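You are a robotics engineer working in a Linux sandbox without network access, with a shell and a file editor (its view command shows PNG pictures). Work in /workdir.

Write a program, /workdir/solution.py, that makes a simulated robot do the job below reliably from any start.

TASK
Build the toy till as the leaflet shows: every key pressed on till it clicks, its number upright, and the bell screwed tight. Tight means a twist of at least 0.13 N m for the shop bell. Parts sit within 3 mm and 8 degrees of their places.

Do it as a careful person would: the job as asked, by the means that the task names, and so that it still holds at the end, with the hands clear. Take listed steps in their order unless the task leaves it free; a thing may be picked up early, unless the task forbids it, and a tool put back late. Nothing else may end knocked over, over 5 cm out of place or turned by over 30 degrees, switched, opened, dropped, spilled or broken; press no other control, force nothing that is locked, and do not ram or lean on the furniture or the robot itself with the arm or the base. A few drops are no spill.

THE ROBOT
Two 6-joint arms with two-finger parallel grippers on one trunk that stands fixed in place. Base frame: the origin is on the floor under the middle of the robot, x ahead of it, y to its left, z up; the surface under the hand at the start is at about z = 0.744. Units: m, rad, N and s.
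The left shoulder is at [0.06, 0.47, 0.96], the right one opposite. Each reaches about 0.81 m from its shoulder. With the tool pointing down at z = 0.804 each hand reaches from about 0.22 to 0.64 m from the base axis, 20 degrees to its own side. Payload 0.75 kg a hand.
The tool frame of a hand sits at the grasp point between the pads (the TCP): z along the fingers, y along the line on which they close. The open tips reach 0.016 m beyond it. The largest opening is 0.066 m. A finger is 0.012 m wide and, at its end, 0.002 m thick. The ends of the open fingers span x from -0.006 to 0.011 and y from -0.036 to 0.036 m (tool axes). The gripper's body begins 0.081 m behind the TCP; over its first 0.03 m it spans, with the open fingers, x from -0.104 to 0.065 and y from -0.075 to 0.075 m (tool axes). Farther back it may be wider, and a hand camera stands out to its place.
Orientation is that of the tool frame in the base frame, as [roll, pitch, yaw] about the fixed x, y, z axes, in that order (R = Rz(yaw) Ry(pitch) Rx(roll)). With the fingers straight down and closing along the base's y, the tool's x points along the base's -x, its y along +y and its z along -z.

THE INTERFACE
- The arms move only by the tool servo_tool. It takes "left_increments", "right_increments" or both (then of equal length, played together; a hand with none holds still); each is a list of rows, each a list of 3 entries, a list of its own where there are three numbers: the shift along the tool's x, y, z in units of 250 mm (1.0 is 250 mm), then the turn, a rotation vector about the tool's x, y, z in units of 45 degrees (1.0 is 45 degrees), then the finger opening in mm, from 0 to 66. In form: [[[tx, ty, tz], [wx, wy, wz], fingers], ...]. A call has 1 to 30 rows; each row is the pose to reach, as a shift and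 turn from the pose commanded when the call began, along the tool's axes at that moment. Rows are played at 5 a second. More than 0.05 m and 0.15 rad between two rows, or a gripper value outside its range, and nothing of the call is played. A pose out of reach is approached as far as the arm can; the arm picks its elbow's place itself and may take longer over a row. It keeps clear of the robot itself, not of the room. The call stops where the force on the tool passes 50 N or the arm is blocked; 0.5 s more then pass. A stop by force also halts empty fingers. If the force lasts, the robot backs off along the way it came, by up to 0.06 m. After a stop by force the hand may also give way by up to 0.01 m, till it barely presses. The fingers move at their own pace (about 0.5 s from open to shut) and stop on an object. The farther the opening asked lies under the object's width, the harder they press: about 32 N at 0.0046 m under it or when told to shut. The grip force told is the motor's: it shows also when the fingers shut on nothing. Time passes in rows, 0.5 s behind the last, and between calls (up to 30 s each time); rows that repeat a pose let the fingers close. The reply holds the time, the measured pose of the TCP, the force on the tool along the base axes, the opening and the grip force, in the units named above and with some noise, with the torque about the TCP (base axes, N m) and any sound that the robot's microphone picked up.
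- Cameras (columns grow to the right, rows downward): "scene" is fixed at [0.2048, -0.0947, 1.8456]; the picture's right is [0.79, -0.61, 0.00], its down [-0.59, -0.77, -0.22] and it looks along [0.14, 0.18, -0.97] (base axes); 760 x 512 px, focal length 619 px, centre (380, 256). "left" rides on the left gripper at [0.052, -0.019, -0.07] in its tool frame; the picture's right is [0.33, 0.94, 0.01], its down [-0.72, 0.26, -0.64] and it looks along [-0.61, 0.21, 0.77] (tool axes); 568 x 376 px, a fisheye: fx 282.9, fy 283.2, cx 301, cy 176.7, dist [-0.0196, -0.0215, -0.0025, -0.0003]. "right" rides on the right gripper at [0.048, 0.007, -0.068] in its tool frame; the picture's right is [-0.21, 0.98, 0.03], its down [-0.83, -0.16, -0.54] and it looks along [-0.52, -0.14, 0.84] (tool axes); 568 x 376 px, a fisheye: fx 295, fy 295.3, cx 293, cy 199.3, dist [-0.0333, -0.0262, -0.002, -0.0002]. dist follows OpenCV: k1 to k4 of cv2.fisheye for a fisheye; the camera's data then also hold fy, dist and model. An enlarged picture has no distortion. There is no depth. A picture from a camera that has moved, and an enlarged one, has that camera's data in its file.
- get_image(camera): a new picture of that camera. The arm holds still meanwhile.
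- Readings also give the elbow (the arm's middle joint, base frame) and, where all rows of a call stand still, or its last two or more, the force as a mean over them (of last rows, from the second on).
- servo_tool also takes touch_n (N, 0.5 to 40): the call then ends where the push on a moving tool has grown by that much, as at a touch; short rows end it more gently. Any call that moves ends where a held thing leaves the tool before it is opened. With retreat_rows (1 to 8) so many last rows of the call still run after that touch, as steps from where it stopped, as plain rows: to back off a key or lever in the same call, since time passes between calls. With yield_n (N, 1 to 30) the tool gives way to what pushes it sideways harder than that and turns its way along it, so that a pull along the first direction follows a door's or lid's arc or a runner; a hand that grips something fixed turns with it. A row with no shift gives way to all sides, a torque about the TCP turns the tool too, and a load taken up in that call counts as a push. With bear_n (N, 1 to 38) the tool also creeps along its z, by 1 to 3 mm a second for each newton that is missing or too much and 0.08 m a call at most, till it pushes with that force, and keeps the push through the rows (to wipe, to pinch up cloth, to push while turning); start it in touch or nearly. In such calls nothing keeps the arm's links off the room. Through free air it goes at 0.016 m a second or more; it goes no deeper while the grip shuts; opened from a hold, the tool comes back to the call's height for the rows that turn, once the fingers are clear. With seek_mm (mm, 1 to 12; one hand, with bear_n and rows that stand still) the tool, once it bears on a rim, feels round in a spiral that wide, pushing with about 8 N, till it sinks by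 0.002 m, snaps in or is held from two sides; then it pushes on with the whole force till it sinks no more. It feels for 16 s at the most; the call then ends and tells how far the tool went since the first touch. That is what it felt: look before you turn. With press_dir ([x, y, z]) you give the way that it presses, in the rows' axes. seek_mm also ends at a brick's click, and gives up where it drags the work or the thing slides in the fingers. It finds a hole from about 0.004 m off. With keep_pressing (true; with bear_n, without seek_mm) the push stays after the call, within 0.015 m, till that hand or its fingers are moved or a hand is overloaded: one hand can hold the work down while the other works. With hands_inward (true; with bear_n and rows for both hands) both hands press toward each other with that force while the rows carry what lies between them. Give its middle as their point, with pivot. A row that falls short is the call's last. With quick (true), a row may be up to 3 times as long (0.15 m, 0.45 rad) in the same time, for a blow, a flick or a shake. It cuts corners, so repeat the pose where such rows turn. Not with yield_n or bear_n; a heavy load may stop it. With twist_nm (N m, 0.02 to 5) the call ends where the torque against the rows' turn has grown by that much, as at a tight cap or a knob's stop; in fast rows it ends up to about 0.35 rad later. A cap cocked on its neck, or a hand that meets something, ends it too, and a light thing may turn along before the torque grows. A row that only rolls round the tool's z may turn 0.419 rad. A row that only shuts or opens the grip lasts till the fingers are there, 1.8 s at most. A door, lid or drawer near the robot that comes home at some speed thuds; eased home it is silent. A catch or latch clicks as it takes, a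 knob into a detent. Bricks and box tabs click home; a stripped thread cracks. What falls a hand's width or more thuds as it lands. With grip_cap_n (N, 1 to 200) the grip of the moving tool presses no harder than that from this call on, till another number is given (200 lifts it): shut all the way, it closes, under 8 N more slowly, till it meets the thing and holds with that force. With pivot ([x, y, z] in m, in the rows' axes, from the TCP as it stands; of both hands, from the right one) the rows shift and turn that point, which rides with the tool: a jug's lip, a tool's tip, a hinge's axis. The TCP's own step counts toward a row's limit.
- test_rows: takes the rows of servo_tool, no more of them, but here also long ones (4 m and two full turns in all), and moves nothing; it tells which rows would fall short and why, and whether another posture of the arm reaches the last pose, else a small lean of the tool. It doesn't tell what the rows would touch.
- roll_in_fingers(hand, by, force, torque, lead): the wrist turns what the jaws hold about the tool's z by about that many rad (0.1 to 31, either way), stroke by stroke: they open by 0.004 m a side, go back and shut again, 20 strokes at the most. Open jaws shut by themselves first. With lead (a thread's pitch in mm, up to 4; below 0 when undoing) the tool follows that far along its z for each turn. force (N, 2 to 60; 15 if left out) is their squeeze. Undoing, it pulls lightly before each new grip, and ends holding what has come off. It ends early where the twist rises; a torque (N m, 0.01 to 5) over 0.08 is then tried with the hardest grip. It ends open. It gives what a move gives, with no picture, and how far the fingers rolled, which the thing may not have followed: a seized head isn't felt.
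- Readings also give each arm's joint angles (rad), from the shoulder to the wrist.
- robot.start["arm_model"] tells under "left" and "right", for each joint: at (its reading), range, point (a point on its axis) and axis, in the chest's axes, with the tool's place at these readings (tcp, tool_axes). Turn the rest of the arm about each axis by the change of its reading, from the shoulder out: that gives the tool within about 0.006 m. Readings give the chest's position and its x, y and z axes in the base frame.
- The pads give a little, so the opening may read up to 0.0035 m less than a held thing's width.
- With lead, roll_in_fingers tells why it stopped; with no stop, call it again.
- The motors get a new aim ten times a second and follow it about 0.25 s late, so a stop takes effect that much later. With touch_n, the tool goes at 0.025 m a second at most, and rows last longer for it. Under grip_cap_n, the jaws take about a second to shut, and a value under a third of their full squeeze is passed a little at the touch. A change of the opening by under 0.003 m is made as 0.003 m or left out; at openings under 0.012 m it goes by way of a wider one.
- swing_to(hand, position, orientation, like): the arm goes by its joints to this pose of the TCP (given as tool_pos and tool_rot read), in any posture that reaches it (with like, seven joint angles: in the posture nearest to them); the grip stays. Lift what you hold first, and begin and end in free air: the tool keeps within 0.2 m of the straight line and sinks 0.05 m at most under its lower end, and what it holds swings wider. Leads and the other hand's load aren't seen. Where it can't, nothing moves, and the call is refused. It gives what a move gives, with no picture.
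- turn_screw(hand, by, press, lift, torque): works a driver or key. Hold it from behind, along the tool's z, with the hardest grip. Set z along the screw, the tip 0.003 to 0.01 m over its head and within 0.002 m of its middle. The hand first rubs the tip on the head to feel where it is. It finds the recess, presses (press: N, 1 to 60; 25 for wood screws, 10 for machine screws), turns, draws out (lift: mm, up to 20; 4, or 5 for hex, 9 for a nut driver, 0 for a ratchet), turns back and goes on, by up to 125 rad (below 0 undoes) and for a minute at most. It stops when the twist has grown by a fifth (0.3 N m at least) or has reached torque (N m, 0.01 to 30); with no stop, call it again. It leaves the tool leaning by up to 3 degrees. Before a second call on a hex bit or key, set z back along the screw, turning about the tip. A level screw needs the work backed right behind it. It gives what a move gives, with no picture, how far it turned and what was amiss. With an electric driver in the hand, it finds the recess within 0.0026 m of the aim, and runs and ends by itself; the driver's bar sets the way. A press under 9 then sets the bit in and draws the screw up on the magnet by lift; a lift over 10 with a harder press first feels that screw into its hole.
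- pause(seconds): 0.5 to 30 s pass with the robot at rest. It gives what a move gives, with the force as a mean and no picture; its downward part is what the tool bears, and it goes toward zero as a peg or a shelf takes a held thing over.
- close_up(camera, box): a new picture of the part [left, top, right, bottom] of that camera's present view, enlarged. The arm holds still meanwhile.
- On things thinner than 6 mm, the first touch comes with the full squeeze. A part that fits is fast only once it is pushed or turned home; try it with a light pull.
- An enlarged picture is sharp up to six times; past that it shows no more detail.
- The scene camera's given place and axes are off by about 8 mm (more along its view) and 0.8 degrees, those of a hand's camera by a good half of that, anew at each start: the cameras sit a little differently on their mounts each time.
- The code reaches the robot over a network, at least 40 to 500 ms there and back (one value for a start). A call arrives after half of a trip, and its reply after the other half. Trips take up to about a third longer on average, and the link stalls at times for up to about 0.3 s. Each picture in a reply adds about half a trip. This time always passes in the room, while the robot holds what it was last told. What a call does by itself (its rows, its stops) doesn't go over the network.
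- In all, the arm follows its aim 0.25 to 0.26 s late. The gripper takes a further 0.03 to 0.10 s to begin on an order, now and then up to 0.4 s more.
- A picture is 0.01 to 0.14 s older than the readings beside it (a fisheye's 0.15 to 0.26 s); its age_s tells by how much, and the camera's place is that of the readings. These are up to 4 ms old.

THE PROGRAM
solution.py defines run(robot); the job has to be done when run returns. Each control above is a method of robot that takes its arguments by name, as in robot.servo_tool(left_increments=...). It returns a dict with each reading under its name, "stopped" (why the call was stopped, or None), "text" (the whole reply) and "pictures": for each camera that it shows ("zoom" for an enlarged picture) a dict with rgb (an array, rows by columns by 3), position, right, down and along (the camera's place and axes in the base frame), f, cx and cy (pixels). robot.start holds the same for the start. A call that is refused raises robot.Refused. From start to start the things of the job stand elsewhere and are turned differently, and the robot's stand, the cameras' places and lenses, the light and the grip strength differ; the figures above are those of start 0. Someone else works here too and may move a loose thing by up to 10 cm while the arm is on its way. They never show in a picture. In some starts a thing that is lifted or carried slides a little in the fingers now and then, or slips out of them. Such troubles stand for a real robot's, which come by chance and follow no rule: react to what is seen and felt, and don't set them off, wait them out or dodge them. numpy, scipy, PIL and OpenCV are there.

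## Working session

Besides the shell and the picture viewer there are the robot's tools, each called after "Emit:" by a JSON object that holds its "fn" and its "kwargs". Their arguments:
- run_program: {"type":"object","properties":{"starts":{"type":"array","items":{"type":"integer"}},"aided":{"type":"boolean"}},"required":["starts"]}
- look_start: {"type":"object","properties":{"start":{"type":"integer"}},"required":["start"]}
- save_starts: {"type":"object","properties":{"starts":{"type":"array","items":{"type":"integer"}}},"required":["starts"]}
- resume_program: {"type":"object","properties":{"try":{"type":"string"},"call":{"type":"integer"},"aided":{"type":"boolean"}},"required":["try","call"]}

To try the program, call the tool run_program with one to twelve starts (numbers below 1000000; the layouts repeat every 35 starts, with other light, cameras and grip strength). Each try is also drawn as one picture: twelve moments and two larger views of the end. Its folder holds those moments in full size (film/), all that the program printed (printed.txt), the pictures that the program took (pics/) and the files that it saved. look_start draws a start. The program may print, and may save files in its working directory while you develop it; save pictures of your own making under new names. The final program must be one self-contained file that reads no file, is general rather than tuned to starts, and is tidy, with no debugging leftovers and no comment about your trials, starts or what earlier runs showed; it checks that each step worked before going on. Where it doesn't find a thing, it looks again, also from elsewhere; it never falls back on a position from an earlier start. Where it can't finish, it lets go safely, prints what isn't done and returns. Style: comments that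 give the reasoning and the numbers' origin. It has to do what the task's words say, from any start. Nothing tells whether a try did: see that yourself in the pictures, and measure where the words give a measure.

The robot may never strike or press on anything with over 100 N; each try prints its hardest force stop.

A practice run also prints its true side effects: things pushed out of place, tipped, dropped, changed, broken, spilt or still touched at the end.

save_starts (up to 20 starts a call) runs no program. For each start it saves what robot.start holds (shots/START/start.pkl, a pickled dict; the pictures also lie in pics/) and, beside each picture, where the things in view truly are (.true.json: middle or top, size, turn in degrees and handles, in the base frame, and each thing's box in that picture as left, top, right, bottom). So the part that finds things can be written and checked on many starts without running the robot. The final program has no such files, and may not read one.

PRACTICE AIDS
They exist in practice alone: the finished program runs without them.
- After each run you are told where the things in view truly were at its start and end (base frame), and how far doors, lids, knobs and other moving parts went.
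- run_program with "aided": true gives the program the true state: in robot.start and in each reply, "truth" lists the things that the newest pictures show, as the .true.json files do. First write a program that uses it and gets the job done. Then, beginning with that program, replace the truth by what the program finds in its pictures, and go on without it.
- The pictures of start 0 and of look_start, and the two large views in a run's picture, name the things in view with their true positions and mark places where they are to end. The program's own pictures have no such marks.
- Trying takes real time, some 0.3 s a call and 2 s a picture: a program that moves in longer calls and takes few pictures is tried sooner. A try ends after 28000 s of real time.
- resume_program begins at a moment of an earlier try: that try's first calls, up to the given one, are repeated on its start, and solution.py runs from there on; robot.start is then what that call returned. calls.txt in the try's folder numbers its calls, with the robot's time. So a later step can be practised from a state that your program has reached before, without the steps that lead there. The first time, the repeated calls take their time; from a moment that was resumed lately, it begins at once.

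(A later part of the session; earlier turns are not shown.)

```bash
cd /workdir && cat src/f_find.py src/g_cell.py
```

```text
# ---------------------------------------------------------------- finding things

def on_level(pic, pixels, z):
    """Where the pixels' rays meet the level z."""
    rays = pic.rays(np.asarray(pixels, float)) @ pic.pose[:3, :3].T
    return pic.pose[:3, 3] + rays * (z - pic.pose[2, 3]) / np.minimum(rays[..., 2:], -0.05)


def blobs(mask, least):
    """Outlines of the mask's patches of at least so many pixels, largest first."""
    found = cv2.findContours(mask.astype(np.uint8), cv2.RETR_EXTERNAL, cv2.CHAIN_APPROX_SIMPLE)[0]
    return sorted((c[:, 0] for c in found if cv2.contourArea(c) >= least), key=cv2.contourArea, reverse=True)


def find_till(pic, table, solids=TILL):
    """Looks for the till anywhere in a picture: tries each large red patch, turned each of four ways."""
    best = Fit(None)
    for patch in blobs(pic.log[..., 0] - pic.log[..., 1] > 0.65, 1500)[:2]:
        middle, sides, angle = cv2.minAreaRect(on_level(pic, patch, table + 0.04)[:, :2].astype(np.float32))
        if not 0.1 < min(sides) < 0.3:
            continue
        for quarter in range(4):
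            T = inv(pic.pose) @ pose([*middle, table], Rz((angle + 90 * quarter) * DEG))
            for reach, slack in ((0.04, 3 * MM), (0.015, MM), (0.004, 0.4 * MM)):
                fit = fit_shape(pic, solids, T, belief([0.03] * 3 + [0.07, 0.07, 0.2]), reach, pic.fingers, slack)
                T = fit.T
            best = max(best, fit, key=lambda f: f.share)
    return best


SURE = 0.75                                          # a sighting that scores this needs no second one
COLOURS = ("grey", "red", "blue", "green", "yellow", "brown", "wood")


def colours_of(pic, logs):
    """Numbers into COLOURS. The picture's grey things, which are mostly table, set the white balance."""
    tint = (pic.log - pic.log[..., 1:2])[::8, ::8].reshape(-1, 3)
    greys = tint[(norm(tint) < 0.2) & (pic.log[::8, ::8, 1].ravel() > 4.3)]
    r, g, b = np.moveaxis(logs - (np.median(greys, 0) if len(greys) > 200 else 0), -1, 0)
    return np.select([r - g > 0.72, (b - r > 0.35) & (b - g > 0.12), (g - r > 0.25) & (g > b), (g - b > 0.55) & (g - b > 1.8 * (r - g)),
                      r - g > 0.32, r - b > 0.25], range(1, 7), 0)


class Overview:
    """A wide picture, shrunk to about 1.2 mm a pixel and sorted into bare table and patches of colour."""

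    def __init__(self, pic, table):
        self.pic, self.table = pic, table
        distance = apply(inv(pic.pose), on_level(pic, pic.size / 2, table))[2]
        self.step = max(1, round(1.2 * MM * pic.f / distance))
        self.per_m = pic.f / distance / self.step
        log = pic.blurred(0.7 * self.step)[::self.step, ::self.step]
        self.colours = colours_of(pic, log)
        ground = on_level(pic, np.indices(log.shape[:2])[::-1].transpose(1, 2, 0) * self.step, table)
        light = log.mean(2)
        slope = np.hypot(*np.gradient(light))
        self.hidden = self.covered(pic.fingers, 3)
        # The table is the smooth grey that hangs together over a hand's breadth at least. The leaflet's
        # paper is lighter by 0.2 or more, and the robot's own plate darker by 0.6.
        smooth = (self.colours == 0) & (slope < 0.02) & ~self.hidden
        count, labels = cv2.connectedComponents(cv2.erode(smooth.astype(np.uint8), np.ones((3, 3))), connectivity=4)
        areas = np.bincount(labels.ravel(), minlength=count)
        shades = np.bincount(labels.ravel(), light.ravel(), count) / np.maximum(areas, 1)
        central = smooth & (np.abs(ground[..., 0] - 0.45) < 0.19) & (np.abs(ground[..., 1]) < 0.55)
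        usual = np.median(light[central if central.sum() > 200 else ~self.hidden])
        wide = (areas > (0.05 * self.per_m) ** 2) & (shades < usual + 0.15) & (shades > usual - 0.5) & (np.arange(count) > 0)
        self.bare = cv2.dilate(wide[labels].astype(np.uint8), np.ones((3, 3))) > 0
        # White and chrome parts are grey too, but their tops are lighter than what lies round them.
        self.light = light - cv2.medianBlur(np.uint8(np.clip(100 * (light - 3.1), 0, 255)), 61) / 100 > 3.1 + 0.12
        self.stuff = ((self.colours >= COLOURS.index("brown")) | (self.colours == 0) & (light > usual + 0.1)) & ~self.bare
        self.stuff &= ~self.hidden

    def shows(self, mask, points):
        """Which of the room's points fall on the mask."""
        px = self.pic.pixels(apply(inv(self.pic.pose), points))
        index = np.clip(np.rint(px / self.step), 0, np.array(mask.shape[::-1]) - 1).astype(int)
        return mask[index[:, 1], index[:, 0]] & self.pic.inside(px)

    def covered(self, bodies, margin):
        """The pixels that bodies in the camera's frame cover."""
        mask = np.zeros(self.colours.shape, np.uint8)
        for solids, T in bodies:
            for solid in solids:
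                px = np.clip(self.pic.pixels(apply(T, solid.points)) / self.step, -3e4, 3e4)
                cv2.fillConvexPoly(mask, cv2.convexHull(px.round().astype(np.int32)), 1)
        return cv2.dilate(mask, np.ones((2 * margin + 1,) * 2)) > 0

    def patches(self, colour, known):
        """The patches of a colour that lie on the table and that no known body explains: (pixel, length in m)."""
        explained = self.covered(known, 2)
        mask = (self.colours == COLOURS.index(colour)) & ~self.bare & ~self.hidden & ~explained
        if colour == "grey":
            mask = cv2.morphologyEx(np.uint8(mask & self.light), cv2.MORPH_CLOSE, np.ones((5, 5)))
        for blob in blobs(cv2.morphologyEx(np.uint8(mask), cv2.MORPH_OPEN, np.ones((2, 2))), (5 * MM * self.per_m) ** 2):
            middle, sides, _ = cv2.minAreaRect(blob)
            around = middle + circle(max(sides) / 2 + 0.025 * self.per_m, 0)[None, :, :2]
            pixel = np.array(middle) * self.step
            point = on_level(self.pic, pixel, self.table + 0.015)
            if sample(np.float32(self.bare | explained), around).mean() > 0.2 and in_reach(point):
                yield pixel, max(sides) * self.step * apply(inv(self.pic.pose), point)[2] / self.pic.f


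def in_reach(point):
    """Within 0.81 m of a shoulder, and ahead of the robot's own plate."""
    return point[0] > 0.15 and np.hypot(point[0] - 0.06, abs(point[1]) - 0.47) < 0.81


def standing(T, spread=3 * MM):
    """The prior of a thing at rest at pose T: the cameras' height is good to 1.5 mm, their tilt to 0.01."""
    return belief([spread, spread, 1.5 * MM, 0.01, 0.01, 0.2], T)


def rack_round(part, T):
    """The piece of the wooden rack that hides a standing coin's lowest 10 mm."""
    if part.name not in SLOTS or abs(T[2, 1]) > 0.3:
        return []
    level = pose(T[:3, 3] - [0, 0, part.radius], Rz(np.arctan2(-T[0, 1], T[1, 1])))
    return [([RACK_PIECE], level)]


RACK_PIECE = block(None, 60, 40, -4, 10)


def settle(pic, part, T, others, reach):
    """Fits a part that is at rest near pose T. Gives its pose and the share of its outline found."""
    back = inv(pic.pose)
    for slack in (0.8 * MM, 0.3 * MM):
        hiding = others + [(solids, back @ P) for solids, P in rack_round(part, T)]
        fit = fit_shape(pic, part.solids, back @ T, standing(T, max(reach, 3 * MM)), reach, hiding, slack)
        T, reach = pic.pose @ fit.T, 1.5 * MM
    return T, fit.share


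def locate(pic, part, pixel, reach, level, rests, others):
    """The best fit of a part that lies on a level, in any of these ways, about this pixel."""
    back, guesses = inv(pic.pose), []
    for rest, period in rests:
        for yaw in np.arange(0, period - 1e-3, 15 * DEG):
            T = pose([0, 0, level + 4 * MM * bool(rack_round(part, rest))], Rz(yaw)) @ rest
            middle = apply(T, part.middle) + [0, 0, 5 * MM * bool(rack_round(part, rest))]
            T = shifted(T, on_level(pic, pixel, middle[2]) - middle)
            hiding = others + [(solids, back @ P) for solids, P in rack_round(part, T)]
            per_m = pic.f / (back @ T)[2, 3]
            points, normals, owners = outline(pic, (part.solids, back @ T), hiding, max(3, part.radius * per_m / 10))
            if len(points) >= 12:
                looks = np.array([LOOKS[part.solids[k].look] for k in owners])
                shift, _, score = best_shift(pic, pic.pixels(apply(back @ T, points)), normals, looks,
                                             max(reach, 0.6 * part.radius) * per_m)
                guesses.append((score, shifted(T, on_level(pic, pixel + shift, middle[2]) - on_level(pic, pixel, middle[2]))))
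    fits = [settle(pic, part, T, others, 0.15 * part.radius) for _, T in sorted(guesses, key=lambda g: -g[0])[:3]]
    return max(fits, key=lambda f: f[1], default=(None, 0))


def seen_on(pic, T, points, normal, others):
    """Log colours of points on a face of the body at T, and which of them the camera sees."""
    seen = apply(inv(pic.pose) @ T, points)
    facing = unit(pic.pose[:3, 3] - apply(T, points)) @ (T[:3, :3] @ normal) > 0.17
    clear = first_hits(seen / seen[:, 2:], others)[0] > seen[:, 2] - MM
    return sample(pic.log, pic.pixels(seen)[None])[0], facing & clear & pic.inside(pic.pixels(seen), 2)


def sign_match(pic, part, T, others):
    """How well the key's top at pose T shows its sign (1 is perfect); None where the top can't be seen."""
    grid = (np.indices((42, 42))[::-1].reshape(2, -1).T - 20.5) / 2
    logs, visible = seen_on(pic, T, np.c_[grid, np.full(len(grid), 7.5)] * MM * part.scale, Z, others)
    if visible[np.abs(grid).max(1) < 8].mean() < 0.9:
        return None
    ink = np.exp(logs[:, 0]).reshape(42, 42) * (1 if part.colour in ("blue", "green") else -1)
    if ink[6:-6, 6:-6].std() < 0.08 * abs(ink.mean()):
        return 0.0

    def match(name, quarters=0):
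        return cv2.matchTemplate(cv2.GaussianBlur(np.rot90(ink, quarters), (0, 0), 0.7), SIGNS[name], cv2.TM_CCOEFF_NORMED).max()

    rivals = [match(name, k) for row in KEY_ROWS if part.name in row for name in row for k in range(4)]
    return match(part.name) * (match(part.name) >= max(rivals, default=0))


def screen_match(pic, part, T, others):
    """How well the display at pose T shows a screen in front, none behind, and a hole below, none on top."""
    def face(points, normal):
        logs, visible = seen_on(pic, T, np.array(points) * MM * part.scale, normal, others)
        return logs[visible] if visible.mean() > 0.4 else None

    tests = []
    for side in (-1, 1):
        logs = face([(x, 12 * side, z) for z in (-6, 1, 8) for x in range(-28, 29, 4)], side * Y)
        if logs is not None:
            tests.append((np.median(logs[:, 2] - logs[:, 0]) < 0.25) == (side < 0))
        middle, beside = (face([(x, y, 20 * side) for x in (-d, d) for y in (-3, 3)], side * Z) for d in (3, 18))
        if middle is not None and beside is not None:
            tests.append((middle.mean() < beside.mean() - 0.2) == (side < 0))
    return 0.0 if not all(tests) else 1.0 if len(tests) == 2 else None


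def inside_of(pic, part, T, others):
    """Log colours from all over the inner part of a body's picture, and the share of it that is in view."""
    body = inv(pic.pose) @ T
    solids = part.solids[:2 if part.name == "bell" else 1]
    px = pic.pixels(apply(body, np.vstack([solid.points for solid in solids])))
    grid = px.min(0) + np.ptp(px, axis=0) * np.indices((24, 24)).reshape(2, -1).T / 23
    grid = grid[first_hits(pic.rays(grid), [(solids, body)])[1] >= 0]
    grid = grid.mean(0) + 0.85 * (grid - grid.mean(0))
    which = first_hits(pic.rays(grid), [(solids, body)] + others + [(s, inv(pic.pose) @ P) for s, P in rack_round(part, T)])[1]
    visible = (which < len(solids)) & pic.inside(grid, 2)
    return sample(pic.log, grid[None])[0][visible], visible.mean()


def judge(pic, part, T, share, others):
    """Is the thing whose outline fits at T this part? Gives a score (0: no), its pose, and whether its turn is sure."""
    logs, in_view = inside_of(pic, part, T, others) if share > 0.6 else (None, 0)
    if in_view < 0.45:
        return 0.0, T, False
    coloured = np.mean(colours_of(pic, logs) == COLOURS.index(part.colour))
    darkest, lightest = np.percentile(logs[:, 1], [4, 96])
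    note("judge", part.name, T, share, in_view, coloured, lightest - darkest)
    # Chrome mirrors the lamps and the dark robot; the other grey parts, but for the keys, are plain.
    if part.colour == "grey" and part.name not in STEMS and (lightest - darkest > 0.85) != (part.name == "bell"):
        return 0.0, T, False
    for _, level in rack_round(part, T):
        logs, visible = seen_on(pic, level, ring(20, 24, 10) * MM, Z, others + [(part.solids, inv(pic.pose) @ T)])
        coloured *= np.any(colours_of(pic, logs)[visible] >= COLOURS.index("brown"))
    score = share * min(1, in_view + 0.25) * (coloured > 0.4)
    if len(part.lookalikes) == 1:
        return score * (share > 0.72), T, True
    # Of the turns with the same outline, take one whose marks are seen, else one that has them out of sight;
    # of equals, the first, which is T itself.
    matches = [(sign_match if part.name in STEMS else screen_match)(pic, part, T @ S, others) for S in part.lookalikes]
    best = int(np.argmax([(0.7 if match is None else match) - 1e-3 * k for k, match in enumerate(matches)]))
    if matches[best] is None:
        return 0.5 * score, T @ part.lookalikes[best], False
    return score * matches[best] * (matches[best] > 0.7), T @ part.lookalikes[best], True


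def identify(pic, point, length, level, candidates, others, fallen):
    """Which of the candidate parts lies about this point? Gives judge's verdict and the part."""
    pixel, fits, verdicts = pic.pixels(apply(inv(pic.pose), point)), {}, []
    for part in candidates:
        if part.radius not in fits:                  # keys of one colour share a fit
            fits[part.radius] = locate(pic, part, pixel, abs(length / 2 - part.radius), level,
                                       part.rests if fallen else part.rests[:1], others)
        score, T, sure = judge(pic, part, *fits[part.radius], others)
        verdicts.append((score * (fallen or score > 0 and T[2, 2] > 0.9), T, sure, part))
    return max(verdicts, key=lambda v: v[0])


# ---------------------------------------------------------------- the work cell

def lookout(arm, target, distance, lean, spin, side=0.0):
    """The tool's pose that shows a point just beside the fingertips, from so far away.

    lean tips the fingers away from the shoulder, side tips them sideways, spin turns the wrist.
    """
    away = target - arm.chain.shoulder
    R = Rz(np.arctan2(away[1], away[0])) @ Ry(-lean) @ Rx(side) @ Rz(spin) @ DOWN
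    camera = arm.chain.mount[:3, 3]
    return pose(target - R @ (camera + distance * unit([-0.25, -2 * camera[1], 1])), R)


CELL, CORNER, GRID = 2 * MM, np.array([-0.1, -0.9]), (550, 900)      # the map of the table: a cell's size, origin, cells
LOOKOUTS = [(x, y) for k, y in enumerate((0.53, 0.32, 0.11)) for x in (0.29, 0.47, 0.65)[::(-1) ** k]]
ROBOT = [block(None, 560, 1300, 0, 832, 0, -100)] + [block(None, 190, 190, 0, 1030, 60, 50, y) for y in (-470, 470)]


def cells_of(points):
    index = np.clip(np.rint((points[..., :2] - CORNER) / CELL).astype(int), 0, np.array(GRID) - 1)
    return index[..., 0], index[..., 1]


def disc(radius):
    return cv2.getStructuringElement(cv2.MORPH_ELLIPSE, (2 * round(radius / CELL) + 1,) * 2)


def stamp(grid, points, value):
    """Fills the cells under the convex hull of the points."""
    cv2.fillConvexPoly(grid, cv2.convexHull(np.int32(np.stack(cells_of(points)[::-1], -1))), float(value))
    return grid


class Cell:
    """What is known of the table, the till and the parts, and the means to look at them."""

    def __init__(self, robot):
        self.robot = robot
        self.arms = {hand: Arm(robot, hand) for hand in HANDS}
        self.arms["left"].other, self.arms["right"].other = self.arms["right"], self.arms["left"]
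        self.table, self.scale = 0.744, 1.0          # the task's rough height, until measured
        self.parts, self.busy = {}, None
        self.floor = self.clutter = None             # maps: where there is table; how high other things stand

    @property
    def till(self):
        return self.parts["till"]

    def bodies(self, but=(), seen_from=np.eye(4)):
        return [(p.solids, inv(seen_from) @ p.pose) for p in self.parts.values() if p.pose is not None and p not in but]

    def hiding(self, pic, but):
        return pic.fingers + self.bodies(but, pic.pose)

    def heights(self, but=()):
        """The map of the highest known thing over each cell."""
        grid = np.full(GRID, self.table, np.float32)
        pieces = [apply(T, solid.points) for solids, T in self.bodies(but) + [(ROBOT, np.eye(4))] for solid in solids]
        for points in sorted(pieces, key=lambda p: p[:, 2].max()):
            stamp(grid, points, points[:, 2].max())
        return grid

    def travel(self, arm, target, speed=0.3):
        """Takes the tool, with what it holds, to a pose: by the lowest arch that clears everything."""
        if self.busy not in (None, arm.hand):
            other = self.arms[self.busy]
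            self.travel(other, other.chain.fk(REST))
        self.busy = arm.hand
        if not arm.aim_known:
            arm.swing(arm.near(raised(arm.tool, 0.01)))
        points = np.vstack([arm.hull(arm.gap)] + ([apply(arm.held, edge_points(arm.part.solids[:1]))] if arm.part else []))
        heights = cv2.dilate(np.maximum(self.heights([arm.part]), self.clutter), disc(8 * MM))
        ends, best = (arm.tool, target), (np.inf, None)
        for rise in np.arange(0, 0.27, 0.03):
            top = min(T[2, 3] for T in ends) + rise
            stops = [arm.angles] + [arm.near(raised(T, max(0, top - T[2, 3]))) for T in ends] + [arm.near(target)]
            path = np.vstack([np.linspace(a, b, 2 + int(np.abs(a - b).max() / 0.04)) for a, b in zip(stops, stops[1:])])
            clouds = np.array([apply(arm.chain.fk(q), points) for q in path])
            dips = np.maximum(heights[cells_of(clouds)] + 15 * MM - clouds[..., 2], 0).sum(1)
            # Near its two ends the tool may be as close to things as it is at these.
            near_end = np.min([norm(clouds[..., :2] - clouds[k, :, :2]).max(1) for k in (0, -1)], 0) < 6 * MM
            best = min(best, (np.max(dips * ~near_end) + 0.01 * rise, stops), key=lambda b: b[0])
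            if best[0] <= 0.01 * rise:
                break
        arm.check(arm.follow(best[1][1:], speed, arm.part is not self.till))

    def view_from(self, arm, point, distance, spin=0.0, side=0.0, lean=-10 * DEG):
        """Takes an empty hand to where it sees the point, leaning no more than its reach needs."""
        views = np.array([lookout(arm, point, distance, lean + more * DEG, spin, side) for more in range(0, 70, 4)])
        clouds = np.array([apply(T, arm.hull(OPEN)) for T in views])
        heights = cv2.dilate(np.maximum(self.heights(), self.clutter), disc(0.015))
        ok = arm.chain.ik_many(views, 0.01)[1] & np.all(clouds[..., 2] > heights[cells_of(clouds)] + 0.02, 1)
        if ok.any():
            arm.opening = OPEN
            self.travel(arm, views[ok][0])
        return ok.any()

    def nearest_arm(self, point):
        return min(self.arms.values(), key=lambda arm: norm(point - arm.chain.shoulder) - 0.1 * (arm.hand == self.busy))

    def look_round(self, arm, point, wanted, fallen=False):
        """Takes a wide picture, and a closer one of each patch in it that may be a wanted part."""
        view = Overview(arm.look_at(point, 0.18), self.table)
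        for colour in ("yellow", "blue", "green", "brown", "grey"):
            open_ = [part for part in wanted if part.score < SURE]
            for pixel, length in list(view.patches(colour, self.bodies(open_, view.pic.pose))):
                candidates = [part for part in open_ if part.colour == colour and part.score < SURE
                              and 0.4 * part.radius < length < 2 * part.radius + 0.025]
                if candidates:
                    spot = on_level(view.pic, pixel, self.table + 0.015)
                    pic = arm.look_at(spot, 1.6 * max(part.radius for part in candidates) + 0.015)
                    others = self.hiding(pic, [part for part in wanted if part.score < SURE])
                    score, T, sure, part = identify(pic, spot, length, self.table, candidates, others, fallen)
                    note("identify", colour, spot, length, part.name, score)
                    if score > part.score:
                        part.pose, part.score, part.sure = T, score, sure
        return view

    def survey(self):
        """Looks over the whole table for the parts, for bare table, and for what else stands there."""
        self.clutter, views = np.full(GRID, self.table + 0.12, np.float32), []
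        for arm in self.arms.values():
            for x, y in LOOKOUTS:
                point = np.array([x, y * np.sign(arm.chain.shoulder[1]), self.table])
                if self.view_from(arm, point, 0.38):
                    views.append(self.look_round(arm, point, list(self.parts.values())[1:]))
                    views[-1].pic.forget()
        self.map_table(views)

    def map_table(self, views):
        """Table is where any view shows it. Wood, card and paper stand where none does, as high as no view sees past."""
        shape = np.array(GRID) // 2
        ground = np.c_[CORNER + (np.indices(shape).reshape(2, -1).T + 0.25) * 2 * CELL, np.full(shape.prod(), self.table)]
        bare = np.any([view.shows(view.bare, ground) for view in views], 0)
        known = [view.covered(self.bodies((), view.pic.pose), 3) & ~view.hidden for view in views]
        stuff = ~bare & np.any([view.shows(view.stuff & ~mask, ground) for view, mask in zip(views, known)], 0)
        tops = np.full(stuff.sum(), 0.2)
        for level in (0.16, 0.12, 0.09, 0.07, 0.055, 0.04, 0.03, 0.02, 0.01):
            points = ground[stuff] + [0, 0, level]
            for view, mask in zip(views, known):
                tops[view.shows(view.bare | (mask & (level > 0.05)), points)] = level
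        clutter = np.zeros(len(ground), np.float32)
        clutter[stuff] = tops
        clutter = cv2.morphologyEx(clutter.reshape(shape), cv2.MORPH_OPEN, np.ones((3, 3)))
        self.clutter = np.float32(self.table) + clutter.repeat(2, 0).repeat(2, 1)
        floor = np.uint8(bare.reshape(shape).repeat(2, 0).repeat(2, 1))
        for part in self.parts.values():
            if part.pose is not None:
                stamp(floor, apply(part.pose, part.points), 1)
        self.floor = (cv2.morphologyEx(floor, cv2.MORPH_CLOSE, disc(0.024)) > 0) & (self.clutter < self.table + MM)

    def first_sight(self, arm):
        """The till's fit from a high lookout over the middle of the table, or from beside that."""
        side = np.sign(arm.chain.shoulder[1])
        for x, y in ((0.5, 0), (0.5, -0.15 * side), (0.5, 0.15 * side), (0.6, 0), (0.35, 0)):
            for lean in np.arange(15, 60, 5) * DEG:
                angles = arm.chain.ik(lookout(arm, np.array([x, y, self.table]), 0.46, lean, 0), 0.01)
                if angles is not None:
                    arm.swing(angles)
                    pic = arm.look_at(np.array([x, y, self.table]), 0.36)
                    fit = find_till(pic, self.table)
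                    if fit.share > 0.7:
                        return pic.pose @ fit.T
                    break
        raise Trouble("the till is not to be seen")

    def measure_up(self):
        """Each hand looks at its fingers and, from varied postures, at the till; that calibrates both arms."""
        sightings, finger_views = [], {hand: Fit(None) for hand in HANDS}
        for arm in self.arms.values():
            arm.swing(REST)
        for hand, arm in self.arms.items():
            till = self.first_sight(arm)
            for distance, lean, spin, side in ((0.38, 25, -120, 10), (0.25, 0, -70, -20), (0.36, 50, -25, 20), (0.25, 0, 0, 0),
                                               (0.40, 20, 35, -25), (0.25, 10, 80, 20), (0.30, 40, 130, -10)):
                middle = apply(till, [0, 0, DECK * MM])
                views = [lookout(arm, middle, distance, (lean + more) * DEG, spin * DEG, side * DEG) for more in range(0, 45, 5)]
                angles, ok = arm.chain.ik_many(np.array(views), 0.02)
                ok &= np.array([apply(T, FINGERTIP)[2] for T in views]) > self.table + 0.125
                if not ok.any():
                    continue
                arm.follow([angles[ok][0]])
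                pic = arm.look(apply(till, TILL[0].points * 1.25))
                fit = Fit(inv(pic.pose) @ till)
                for reach, slack in ((0.05, 2 * MM), (0.012, MM), (0.003, 0.25 * MM)):
                    fit = fit_shape(pic, TILL, fit.T, belief([0.03] * 3 + [0.1] * 3), reach, pic.fingers, slack)
                if fit.share < 0.75:
                    fit = find_till(pic, till[2, 3])
                if fit.share > 0.75:
                    sightings.append((hand, arm.q, fit))
                    till = pic.pose @ fit.T
                if finger_views[hand].share < 0.97:
                    finger_views[hand] = max(self.see_fingers(arm), finger_views[hand], key=lambda f: f.share)
                    arm.chain.mount = inv(finger_views[hand].T)
            if sum(s[0] == hand for s in sightings) < 4 or finger_views[hand].share < 0.85:
                raise Trouble(f"the {hand} camera could not be calibrated")
            arm.follow([REST])
        chains = {hand: arm.chain for hand, arm in self.arms.items()}
        till, self.scale, misfit = calibrate(chains, sightings, finger_views, pose([*till[:2, 3], self.table], Rz(yaw_of(till))))
        self.parts, self.table = kit(self.scale), till[2, 3]
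        self.till.pose, self.till.score, self.till.sure = till, 1.0, True
        note("calibrated", len(sightings), self.scale, misfit, till, [c.offsets * 1e3 for c in chains.values()])
        if misfit > 2.5:
            raise Trouble("the views of the till don't agree")

    @staticmethod
    def see_fingers(arm):
        pic = arm.look_at(apply(arm.tool, FINGERTIP / 2), 0.058)
        solids = [s.resized(1, [0, side * arm.gap / 2, 0]) for side in (1, -1) for s in FINGERS[side]]
        fits = []
        for depth in (-9 * MM, 0, 9 * MM):           # only the short tips tell the depth, so start from several
            fit = Fit(inv(nudge(arm.chain.told_mount, [0, 0, depth, 0, 0, 0])))
            for reach, slack in ((0.015, MM), (0.003, 0.4 * MM), (0.001, 0.15 * MM)):
                guess = pose(fit.T[:3, 3], arm.chain.told_mount[:3, :3].T)
                fit = fit_shape(pic, solids, guess, belief([0.01] * 3 + [0.007] * 3), reach, slack=slack)
            fits.append(fit)
        return max(fits, key=lambda f: f.share)
```

```bash
cd /workdir && cat src/h_plan.py src/i_hand.py src/j_build.py; cat dev/devtail.py
```

```text
# ---------------------------------------------------------------- planning grasps and places

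LEEWAY = 5 * MM                                      # between each open finger and the part
REGRASP = 2.5                                        # the cost of setting a part down and taking it anew
DRAWN = 62 * MM                                      # the drawer stands out this far when the hand lets go of it
STOPOVERS = [(0.27, 0)] + [(x, side * y) for side in (1, -1) for x, y in ((0.27, 0.13), (0.38, 0.16), (0.36, 0.32), (0.42, 0.5))]


def askew(tools):
    """Each tool pose turned and leant about its fingertips; the closing fingers then bring the part into line."""
    tips = tools[:, :3, 3] + tools[:, :3, :3] @ FINGERTIP
    for yaw, lean in itertools.product((0, -20 * DEG, 20 * DEG), np.array([0, -12, 12, -22, 22]) * DEG):
        leant = tools.copy()
        leant[:, :3, :3] = Rz(yaw) @ Rotation.from_rotvec(np.cross(Z, tools[:, :3, 1]) * lean).as_matrix() @ tools[:, :3, :3]
        leant[:, :3, 3] = tips - leant[:, :3, :3] @ FINGERTIP + Z * abs(lean) * 0.015
        yield leant, 15 * yaw ** 2 + 25 * lean ** 2


class Planner(Cell):
    """Chooses hands, grasps and places by their costs. Hands always come and go straight up and down."""

    def __init__(self, robot):
        super().__init__(robot)
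        self.site = None                             # where the till is built

    def obstacles(self, part, price=np.inf):
        """Maps of heights, each with what it costs to dip into it: known things, their nearness, and the clutter."""
        known = self.heights([part])
        clutter = self.clutter.copy()
        if part.pose is not None:                    # right beside a part, the views can't tell how high things are
            stamp(clutter, part.pose[:3, 3] + circle(part.radius + 0.02, 0), self.table)
        return [(cv2.dilate(known, disc(2 * MM)), price), (cv2.dilate(known, disc(6 * MM)), 0.4), (clutter, 4.0)]

    def crowding(self, arm, tools, openings, obstacles):
        """The cost of what the hand would touch, or nearly, at each of these poses."""
        cost = np.zeros(len(tools))
        for opening in np.unique(openings):
            some, hull = openings == opening, arm.hull(min(opening, OPEN))
            clouds = np.float32(hull @ tools[some, :3, :3].transpose(0, 2, 1) + tools[some, None, :3, 3])
            low, cells = clouds[..., 2] - np.interp(hull[:, 2], [-0.03, 0.01], [4 * MM, -MM]), cells_of(clouds)
            cost[some] = sum(np.where(np.any(low < heights[cells], 1), price, 0) for heights, price in obstacles)
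        return cost

    def holds(self, arm, part, poses, obstacles, seating=False, grasps=None, loosely=False):
        """The cost of each grasp, and the tool's pose for it, with the part at each of these poses (all the same way up)."""
        spare = -MM if grasps else 6 * MM             # a plan leaves room for the part to sit a little otherwise
        grasps, widths = grasps or (part.grasps, part.widths)
        local = (part.twins[:, None] @ grasps).reshape(-1, 4, 4)
        up = poses[0, 2, :3] @ local[:, :3, :3]
        tilt = np.arccos(np.clip(-up[:, 2], -1, 1))
        # The bell is turned by the wrist, so there the tool must be upright. Elsewhere a tilt only makes aiming harder.
        usable = np.flatnonzero((tilt < (3 if seating and part.name == "bell" else 55) * DEG) & (np.abs(up[:, 1]) < 0.3))
        which = usable % len(grasps)
        bias = (tilt[usable] / ((24 if seating else 45) * DEG)) ** 2 + 20 * up[usable, 1] ** 2
        plain = (poses[:, None] @ local[usable]).reshape(-1, 4, 4)
        slot = (np.arange(len(poses))[:, None] * len(grasps) + which).ravel()
        openings = np.tile(widths[which], len(poses)) + LEEWAY * (1 if seating else 4 if loosely else 2)
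        best, best_tools = np.full(len(poses) * len(grasps), np.inf), np.zeros((len(poses) * len(grasps), 4, 4))
        for tools, extra in askew(plain) if loosely and len(plain) else [(plain, 0)]:
            cost = arm.strain(tools, spare) * (1 + seating) + np.tile(bias, len(poses)) + extra
            ok = np.flatnonzero(np.isfinite(cost))
            cost[ok] += self.crowding(arm, tools[ok], openings[ok], obstacles)
            if seating:                              # the camera sees more of the till when it looks inward
                cost += 0.4 + 3 * np.sum(tools[:, :2, 0] * (tools[:, :2, 3] - self.till.pose[:2, 3]), 1)
            better = np.flatnonzero(cost < best[slot])
            better = better[np.argsort(-cost[better])]
            best[slot[better]], best_tools[slot[better]] = cost[better], tools[better]
        return best.reshape(len(poses), -1), best_tools.reshape(len(poses), -1, 4, 4)

    def seat_of(self, part):
        """Where the hand has to bring a part: its place, but for the drawer, which is then pushed home."""
        return self.till.pose @ shifted(part.place, -Y * DRAWN * self.scale * (part.name == "drawer"))

    def footprint(self, site, margin=0.0):
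        """The corners of what the till needs of the table; till the drawer is in, with room for it and a finger in front."""
        front = -100 if self.parts["drawer"].done else -225
        return apply(site, ring(220 * self.scale + 2 * margin / MM, (82 - front) * self.scale + 2 * margin / MM, 0, 0,
                                0, (82 + front) / 2 * self.scale) * MM)

    def free_spots(self, part):
        """Places with room for the part and the fingers round it, one near each of some handy points."""
        free = np.uint8(self.floor & (self.heights([part]) < self.table + MM))
        room = cv2.distanceTransform(stamp(free, self.footprint(self.site), 0), cv2.DIST_L2, 5)[::4, ::4] * CELL
        room -= norm(part.points[:, :2]).max()
        places = CORNER + np.argwhere(room > 0.015) * 4 * CELL
        merit = np.minimum(room[room > 0.015], 0.045)
        return np.unique([places[np.argmax(merit - 0.3 * norm(places - near))] for near in STOPOVERS if len(places)], axis=0)

    def stopovers(self, part, obstacles):
        """Poses on free table, upright and, for a part that isn't, on its sides too; and each arm's holds on them."""
        ways = [] if part.name in SLOTS else [np.eye(3)]
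        if abs(part.pose[2, 1]) > 0.5 if part.name in SLOTS else part.pose[2, 2] < 0.9:
            ways += [(rest @ S)[:3, :3] for rest, _ in part.rests[1:] for S in part.lookalikes]
        ways = [ways[k] for k in np.unique(np.round([R[2] for R in ways], 3) + 0.0, axis=0, return_index=True)[1]]
        groups = [np.array([pose([*spot, self.table - (part.points @ R[2]).min()], Rz(yaw) @ R)
                            for spot in self.free_spots(part) for yaw in np.arange(12) * 30 * DEG]) for R in ways]
        groups = [poses for poses in groups if len(poses)]
        costs = [np.vstack([np.zeros((0, len(part.grasps)))] + [self.holds(arm, part, poses, obstacles)[0] for poses in groups])
                 for arm in self.arms.values()]
        return [T for poses in groups for T in poses], np.array(costs)

    def plan(self, part, park=False):
        """The first leg of the part's cheapest way to its seat: arm, grasp's number, tool's pose, and the stopover if any."""
        arms, obstacles = list(self.arms.values()), self.obstacles(part)
        if park:
            onward = np.array([self.holds(arm, part, (self.site @ part.place)[None], [])[0][0] for arm in arms]).clip(0, 20)
            direct = np.full_like(onward, np.inf)
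        else:
            onward = direct = np.array([self.holds(arm, part, self.seat_of(part)[None], obstacles, True)[0][0] for arm in arms])
        picks = [self.holds(arm, part, part.pose[None], obstacles) for arm in arms]
        if not any(np.isfinite(cost).any() for cost, _ in picks):
            picks = [self.holds(arm, part, part.pose[None], obstacles, loosely=True) for arm in arms]
        pick = np.array([cost[0] for cost, _ in picks])
        stopover = None
        if np.min(pick + direct) > pick.min() + onward.min() + REGRASP:
            poses, costs = self.stopovers(part, obstacles)
            for _ in range(4 * bool(poses)):         # each round allows one more stopover on the way
                via = costs + np.min(costs + onward[:, None], (0, 2))[:, None] + REGRASP
                onward = np.minimum(direct, via.min(1))
                k, grasp = np.unravel_index(np.argmin(pick + onward), pick.shape)
                stopover = poses[via[k, :, grasp].argmin()] if onward[k, grasp] < direct[k, grasp] else None
                if park:
                    break
        total = pick + (direct if stopover is None else onward)
        k, grasp = np.unravel_index(total.argmin(), pick.shape)
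        note("plan", part.name, arms[k].hand, pick[k, grasp], total.min(), picks[k][1][0, grasp], stopover)
        if np.isinf(total.min()):
            raise Trouble(f"no hand can take the {part} from where it lies")
        return arms[k], part.widths[grasp], picks[k][1][0, grasp], stopover

    def sites(self):
        """Places for building the till, best first: on free table, and with every seat in reach of an upright hand."""
        poses = np.array([pose([x, y, self.table], Rz(yaw)) for x in np.arange(0.30, 0.53, 0.02)
                          for y in np.arange(-0.2, 0.21, 0.02) for yaw in np.arange(24) * 15 * DEG])
        shoulders = np.array([arm.chain.shoulder[:2] for arm in self.arms.values()])[:, None]
        low, high = (f(self.footprint(np.eye(4), 0.012), 0) for f in (np.min, np.max))
        ground = np.array(list(itertools.product(*np.linspace(low[:2], high[:2], 20).T, [0], [1])))
        cells = cells_of(ground @ poses.transpose(0, 2, 1))
        # The till itself must stand on the table; the drawer in front of it had better be over the table too.
        blocked = np.maximum(self.heights(self.parts.values()), self.clutter) > self.table + MM
        cost = np.sum(2.0 * blocked[cells] + ~self.floor[cells] * np.where(ground[:, 1] > -0.09, 1, 0.05), 1)
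        for part in list(self.parts.values())[1:]:
            hand_at = part.place[:, 3] - [0, 0.17 * (part.name == "drawer"), 0, 0]
            # An upright tool reaches 0.59 m from the shoulder, a tilted one 0.7 m.
            costs = (np.maximum(norm((poses @ hand_at)[:, :2] - shoulders) - 0.56, 0) / 0.06) ** 2
            if part.name == "bell":
                costs *= 12
            if part.pose is not None:
                away = norm(part.pose[:2, 3] - shoulders)
                costs += (away > max(0.66, away.min())) * (30 if part.name in SLOTS else 2 * REGRASP)
                at = np.einsum("nji,nj->ni", poses[:, :2, :2], part.pose[:2, 3] - poses[:, :2, 3])
                in_the_way = norm(at - at.clip(low[:2], high[:2])) < part.radius
                cost += in_the_way * (100 if part.name in SLOTS else 0.8 if part.name in STEMS else 1.6)
            cost += costs.min(0)
        cost += 0.3 * np.abs(wrap(np.arctan2(poses[:, 1, 0], poses[:, 0, 0]) - yaw_of(self.till.pose)))
        note("site", poses[cost.argmin()], cost.min())
        best = np.argsort(cost)[:150]
        return poses[best], cost[best]


# ---------------------------------------------------------------- taking and setting down

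HOVER = 0.05                                         # over a grasp; the post's top is 36 mm over the fingertips


class Handler(Planner):
    """Takes parts up and sets them down, looking before and after."""

    def see_again(self, arm, part):
        """Looks whether a part still lies as it did, within a few mm, and notes how it lies now."""
        was, middle = part.pose, apply(part.pose, part.middle)
        pic = arm.look_at(middle, part.radius + 0.02)
        others = self.hiding(pic, [part])
        score, T, sure = judge(pic, part, *settle(pic, part, was, others, 8 * MM), others)
        if score == 0:
            score, T, sure, _ = identify(pic, middle, 2 * part.radius + 0.03, self.table, [part], others, True)
        note("see_again", part.name, score, sure, T if T is None else step_to(was, T) * 1e3)
        part.pose, part.score, part.sure = T if score else None, score, sure
        return score > 0 and np.all(np.abs(step_to(was, T)) < [6 * MM] * 3 + [0.15] * 3)

    def see_till(self, arm, reach=8 * MM):
        """Measures the till, with what is on it, from where the hand is. Tells whether it was seen."""
        till = self.till
        pic = arm.look(apply(till.pose, TILL[0].points * self.scale * 1.15))
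        T, share = settle(pic, till, till.pose, self.hiding(pic, [till]) + self.in_hand(arm, pic), reach)
        note("see_till", share, step_to(till.pose, T) * 1e3)
        if share > 0.6:
            self.put_till(T)
        return share > 0.6

    def put_till(self, T):
        for part in self.parts.values():
            if part.done:
                part.pose = T @ inv(self.till.pose) @ part.pose
        self.till.pose = T

    @staticmethod
    def in_hand(arm, pic):
        return [(arm.part.solids, inv(arm.chain.mount) @ arm.held)] if arm.part else []

    def see_held(self, arm):
        """Measures how the part sits in the fingers. Between the pads it can only slide and swivel."""
        part, back = arm.part, inv(arm.chain.mount)
        if part.name == "bell":
            return True
        pic = arm.look(apply(arm.tool @ arm.held, part.middle + (part.points - part.middle) * (1 + 0.012 / part.radius)))
        fit = Fit(back @ arm.held)
        for reach, slack in ((6 * MM, 0.6 * MM), (MM, 0.2 * MM)):
            prior = belief([4 * MM, 0.7 * MM, 3 * MM, 0.02, 0.12, 0.02], arm.held)
            fit = fit_shape(pic, part.solids, fit.T, prior, reach, pic.fingers, slack)
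        note("see_held", part.name, fit.share, arm.gap * 1e3, step_to(np.eye(4), arm.chain.mount @ fit.T @ inv(arm.held)) * 1e3)
        if fit.share > 0.55:
            arm.held = arm.chain.mount @ fit.T
        return fit.share > 0.55

    def steer(self, arm, T, within, way=Z, tries=3):
        """Trims the tool till the fingertips are near where T has them; along way, a third counts.

        Each order lands about 1 mm off at random, so this is a matter of trying again.
        """
        for k in range(tries + 1):
            miss = apply(T, FINGERTIP) - apply(arm.tool, FINGERTIP)
            if norm(miss - 2 / 3 * (miss @ way) * way) < within or k == tries:
                break
            arm.trim(T)
        note("steer", k, miss * 1e3)

    def take(self, arm, part, width, tool):
        """From the hover over a part: down, grip, and up again."""
        others = self.obstacles(part)[:1]
        ways = width + 2 * LEEWAY * np.array([2.4, 2, 1.5, 1])
        arm.grip(ways[np.argmin(self.crowding(arm, np.array([tool] * 4), ways + 4 * MM, others) * [1, 1, 1, 0] > 0)])
        arm.check(arm.line(raised(tool, 0.5 * MM), 0.08))
        self.steer(arm, tool, 2 * MM, tool[:3, 1])
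        arm.check(arm.grip(0, 2))
        note("grip", part.name, arm.gap * 1e3, width * 1e3, arm.reply[arm.hand + "_grip_force"])
        if abs(arm.gap - width) > 4.5 * MM:
            raise Trouble(f"the fingers shut to {arm.gap / MM:.1f} mm on the {part}")
        grasps = (part.twins[:, None] @ part.grasps).reshape(-1, 4, 4)
        found = inv(part.pose) @ arm.tool
        grasp = grasps[np.argmin(np.sum((grasps - found) ** 2 * [1, 1, 1, 1e3], (1, 2)))]
        arm.part, arm.held, part.pose = part, inv(nudge(grasp, step_to(grasp, found) * [1, 0, 1, 0, 1, 0])), None
        arm.check(arm.follow([arm.near(raised(arm.tool, dz)) for dz in (0.01, 0.02, 0.03, 0.045)], 0.08, part is not self.till))

    def let_go(self, arm, T, leeway=LEEWAY):
        """Opens the fingers a little, with the part at rest at pose T, and draws the hand up."""
        arm.part.pose, arm.part = T, None
        arm.grip(arm.gap + 2 * leeway + MM, 2)
        arm.check(arm.follow([arm.near(raised(arm.tool, dz)) for dz in (0.01, 0.02, 0.03, HOVER)], 0.1))

    def tool_for(self, arm, T, seating=False):
        """The tool's pose that has the held part at pose T, or at a twin of it."""
        cost, tools = self.holds(arm, arm.part, T[None], self.obstacles(arm.part, 10.0), seating,
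                                 (inv(arm.held)[None], np.array([arm.gap])))
        if np.isinf(cost[0, 0]):
            raise Trouble(f"the {arm.part} has turned in the fingers")
        return tools[0, 0]

    def set_down(self, arm, T):
        self.travel(arm, raised(self.tool_for(arm, T), 0.03))
        self.see_held(arm)
        arm.check(arm.line(self.tool_for(arm, T), 0.05, learn=False))
        self.let_go(arm, T)

    def fetch(self, part, park=False):
        """Gets the part into a hand that can seat it; or, to park it, onto free table."""
        for _ in range(8):
            arm, width, tool, stopover = self.plan(part, park)
            grasp, arm.opening = inv(part.pose) @ tool, OPEN
            self.travel(arm, raised(tool, HOVER))
            if self.see_again(arm, part):
                self.take(arm, part, width, part.pose @ grasp)
                self.see_held(arm)
                if stopover is None:
                    return arm
                self.set_down(arm, stopover)
                if park:
                    return arm
        raise Trouble(f"the {part} could not be taken")

    def in_the_way(self, part):
        corners = self.footprint(np.eye(4), 0.01)
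        corners[:, 1] = corners[:, 1].clip(-0.1 if part.name == "drawer" else -1)
        outline_ = apply(inv(self.site) @ part.pose, part.points)
        return cv2.intersectConvexConvex(*(cv2.convexHull(np.float32(p[:, :2] / MM)) for p in (corners, outline_)))[0] > 0

    def till_move(self, sites, costs):
        """The arm, grasp and site by which the till is best carried to one of these sites."""
        till, obstacles, best = self.till, self.obstacles(self.till), []
        off_centre = 60 * norm(apply(np.eye(4), till.grasps[:, :3, 3] + till.grasps[:, :3, :3] @ FINGERTIP)[:, :2]
                               * (1 - np.abs(till.grasps[:, :2, 1])))
        for arm in self.arms.values():
            cost = self.holds(arm, till, np.array([till.pose, *sites]), obstacles)[0]
            cost = cost[0] + cost[1:] + off_centre + np.reshape(costs, (-1, 1))
            site, grasp = np.unravel_index(cost.argmin(), cost.shape)
            best.append((cost.min(), arm, grasp, sites[site]))
        note("till_move", [(b[0], till.grasps[b[2]], b[3]) for b in best])
        return min(best, key=lambda b: b[0])

    def bring_till(self):
        """Clears a site that both hands reach, and carries the till there by a key's stem."""
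        till = self.till
        self.site = self.till_move(*self.sites())[3]
        for part in sorted(list(self.parts.values())[1:], key=lambda p: -p.pose[1, 3]):
            if self.in_the_way(part):
                self.fetch(part, park=True)
        checkpoint(self, "parked")
        _, arm, k, _ = self.till_move([self.site], 0)
        grasp, arm.opening = till.grasps[k], OPEN
        self.travel(arm, raised(till.pose @ grasp, HOVER))
        if not self.see_till(arm):
            raise Trouble("the till is not where it was")
        unturned = pose(self.site[:3, 3], till.pose[:3, :3])
        self.take(arm, till, till.widths[k], till.pose @ grasp)
        for T in (unturned, self.site):
            self.travel(arm, raised(T @ grasp, 0.075), 0.08)
        arm.check(arm.line(self.site @ grasp, 0.04, learn=False))
        self.let_go(arm, self.site)
        self.see_till(arm, 0.02)


# ---------------------------------------------------------------- building

# How far (mm) each part goes from its first touch to where the hand leaves it.
DEPTHS = {**dict.fromkeys(STEMS, 10.2), **dict.fromkeys(SLOTS, 11.5), "drawer": 50, "bell": 16, "roll": 25, "post": 13, "display": 15.5}


class Builder(Handler):
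    """The leaflet's steps."""

    def standing_out(self, arm):
        """Where the held part is, from its seat, in the till's axes."""
        return (inv(self.seat_of(arm.part)) @ arm.tool @ arm.held)[:3, 3]

    def seat_tool(self, arm, out=0.0):
        """The tool's pose with the held part so far out of its seat."""
        return shifted(self.tool_for(arm, self.seat_of(arm.part), True), out * self.way_out(arm.part))

    def way_out(self, part):
        return self.till.pose[:3, :3] @ (-Y if part.name == "drawer" else Z)

    def line_up(self, arm):
        """Brings the held part to 3 mm before its seat, measuring both with the one camera."""
        depth = DEPTHS[arm.part.name] * MM * self.scale
        self.travel(arm, self.seat_tool(arm, depth + 0.022))
        if not self.see_till(arm):
            raise Trouble("the till is not where it was")
        self.see_held(arm)
        arm.check(arm.line(self.seat_tool(arm, depth + 3.5 * MM), 0.05))
        self.see_till(arm, 2 * MM)
        self.steer(arm, self.seat_tool(arm, depth + 3 * MM), 0.9 * MM, self.way_out(arm.part), 4)

    def slide_in(self, arm, force):
        """Moves the held part into its seat and presses with this force. Tells how far it still stands out."""
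        way = self.way_out(arm.part)
        arm.check(arm.line(self.seat_tool(arm), 0.02, push=-force * way))
        note("slide_in", arm.part.name, force, self.standing_out(arm) * 1e3, arm.reply[arm.hand + "_contact_force"])
        return self.till.pose[:3, :3] @ self.standing_out(arm) @ way

    def see_seated(self, arm, part):
        """How a part on the till sits, as a pose from its place; None if it isn't seen there."""
        self.see_till(arm)
        pic = arm.look_at(apply(part.pose, part.middle), part.radius + 0.015)
        T, share = settle(pic, part, part.pose, self.hiding(pic, [part]), 4 * MM)
        note("seated", part.name, inv(self.till.pose @ part.place) @ T, share)
        return inv(self.till.pose @ part.place) @ T if share > 0.6 else None

    def enter(self, arm):
        """Gets the held part at least half way into its seat; where it lands on the rim, aims again."""
        depth = DEPTHS[arm.part.name] * MM * self.scale
        for _ in range(6):
            self.line_up(arm)
            if self.slide_in(arm, 2) < depth / 2:
                return
            arm.check(arm.line(shifted(arm.tool, 0.015 * self.way_out(arm.part)), 0.05))
        raise Trouble(f"the {arm.part} doesn't go into its seat")

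    def poke(self, part, point, poses):
        """The arm, and its tool's pose in the part's frame, that best has shut fingertips at a point of the part."""
        turned = [Rx(a * DEG) @ Ry(b * DEG) @ Rz(c * 90 * DEG) @ DOWN for a in range(-24, 33, 8) for b in range(-24, 25, 8) for c in range(4)]
        tools = np.array([pose(np.array(point) * MM * self.scale - R @ FINGERTIP, R) for R in turned])
        costs = np.array([self.holds(arm, part, np.array(poses), self.obstacles(part), True, (tools, np.full(len(tools), -LEEWAY)))[0].sum(0)
                          for arm in self.arms.values()])
        k, best = np.unravel_index(costs.argmin(), costs.shape)
        note("poke", HANDS[k], costs.min(), tools[best])
        if np.isinf(costs.min()):
            raise Trouble(f"no hand reaches the {part}")
        return self.arms[HANDS[k]], tools[best]

    def push_drawer(self):
        drawer = self.parts["drawer"]
        arm, tool = self.poke(drawer, (0, -82, 12), [drawer.pose, self.till.pose @ drawer.place])
        arm.opening = 0
        self.travel(arm, raised(shifted(drawer.pose @ tool, 0.012 * self.way_out(drawer)), 0.04))
        self.see_till(arm)
        arm.check(arm.line(shifted(drawer.pose @ tool, 0.012 * self.way_out(drawer)), 0.08))
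        arm.check(arm.line(shifted(self.till.pose @ drawer.place @ tool, -6 * MM * self.way_out(drawer)), 0.03, learn=False))
        note("pushed", arm.reply[arm.hand + "_contact_force"])
        arm.check(arm.line(shifted(arm.tool, 0.012 * self.way_out(drawer)), 0.05))
        arm.opening = OPEN
        self.travel(arm, raised(arm.tool, HOVER))
        drawer.pose = self.till.pose @ drawer.place
        self.see_seated(arm, drawer)

# ======== development harness (never part of the final program)
import pickle as _pk, time as _tm, os as _os, traceback as _tb
_ST={'n':0,'t':0,'fits':0}
def _fmt(v):
    if isinstance(v,np.ndarray) and v.shape==(4,4): return '<%.1f %.1f %.1f y%.1f t%.1f>'%(*(v[:3,3]*1e3),yaw_of(v)/DEG if v[2,2]>-0.5 else np.arctan2(v[1,0],v[0,0])/DEG,np.arccos(np.clip(v[2,2],-1,1))/DEG)
    if isinstance(v,(np.ndarray,list,tuple)): return '['+' '.join(_fmt(x) for x in v)+']'
    if isinstance(v,(float,np.floating)): return '%.3g'%v if abs(v)>=10 else '%.2g'%round(v,2)
    return str(v)
def note(*a):
    with open('notes.txt','a') as f: print('#%d %.0fs'%(_ST['n'],_ST['t']),*[_fmt(v) for v in a],file=f)
class _Rec:
    def __init__(s,r): s._r=r; s.start=r.start; s.Refused=r.Refused
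    def __getattr__(s,name):
        def call(**k):
            r=getattr(s._r,name)(**k); _ST['n']+=1; _ST['t']=r.get('t',_ST['t'])
            with open('calls.pkl','ab') as f: _pk.dump((_ST['n'],name,k,{a:b for a,b in r.items() if a!='pictures'}),f)
            extra=[l for l in r['text'].split('\n') if not l.startswith(('t:','left_','right_','chest','left joints','right joints','stops so far'))]
            if name not in('close_up','get_image','test_rows') and (extra or r['stopped']): note('  REPLY',name,extra)
            return r
        return call
_look=Arm.look
def _look2(self,points):
    pic=_look(self,points); pic.n=_ST['n']
    d={k:v for k,v in pic.__dict__.items() if k in('pose','f','centre','n')}
    d.update(hand=self.hand,q=self.q,gap=self.gap,mount=self.chain.mount,file=max((f for f in _os.listdir('pics') if f.endswith('zoom.png')),key=lambda f:int(f.split('_')[0])) if _os.path.isdir('pics') and any(f.endswith('zoom.png') for f in _os.listdir('pics')) else None)
    if d['file'] is None: d['png']=cv2.imencode('.png',pic.rgb)[1]
    with open('looks.pkl','ab') as f: _pk.dump(d,f)
    return pic
Arm.look=_look2
_fit=fit_shape
def fit_shape(pic,solids,*a,**k):
    fit=_fit(pic,solids,*a,**k)
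    if fit.found is not None and hasattr(pic,'n'):
        with open('fits.pkl','ab') as f: _pk.dump((pic.n,len(solids),fit.share,fit.T,pic.pixels(apply(fit.T,fit.found[0])).astype(np.float16),fit.found[4]),f)
    return fit
def _state(cell):
    return dict(cell={k:v for k,v in cell.__dict__.items() if k not in('robot','arms','parts')},start=_ST['start'],
        arms={h:({k:(v.name if k=='part' and v else v) for k,v in a.__dict__.items() if k not in('robot','chain','reply','other')},a.chain.__dict__) for h,a in cell.arms.items()},
        parts={n:{k:getattr(p,k) for k in('pose','score','sure','done')} for n,p in cell.parts.items()})
def checkpoint(cell,tag):
    import zlib
    _os.makedirs('cp',exist_ok=True); open('cp/%d.pkl'%_ST['n'],'wb').write(zlib.compress(_pk.dumps(_state(cell)),1)); note('CHECKPOINT',tag)
def restore(cls,robot,path):
    import zlib
    d=_pk.loads(zlib.decompress(open(path,'rb').read())); st=d['start']; now=robot.start; robot.start=_ST['start']=st
    for p in st['pictures'].values(): p['rgb']=np.zeros(p['shape'],np.uint8)
    c=cls(robot); c.__dict__.update(d['cell']); c.parts=kit(c.scale); _ST['n']=int(path.split('/')[-1][:-4])
    for n,v in d['parts'].items(): c.parts[n].__dict__.update(v)
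    for h,(a,ch) in d['arms'].items():
        c.arms[h].__dict__.update(a); c.arms[h].chain.__dict__.update(ch); c.arms[h].part=c.parts.get(a['part'])
        if a['habit'].shape[1]==2: c.arms[h].habit=np.pad(a['habit'],((0,0),(0,1))); c.arms[h].doubt=np.pad(a['doubt'],((0,0),(0,1),(0,1)))
    for p in st['pictures'].values(): del p['rgb']
    if 'left_tool_pos' in now:
        for a in c.arms.values(): a.read(now)
    return c
_run=run
def run(robot):
    t0=_tm.time(); c0=_tm.process_time()
    _ST['start']={**robot.start,'pictures':{c:{**{k:v for k,v in p.items() if k!='rgb'},'shape':p['rgb'].shape} for c,p in robot.start['pictures'].items()}}
    try: _run(_Rec(robot))
    except Exception: note(_tb.format_exc()); print('EXC',_tb.format_exc()[-100:])
    print('real %.0f s, cpu %.0f s'%(_tm.time()-t0,_tm.process_time()-c0))
```

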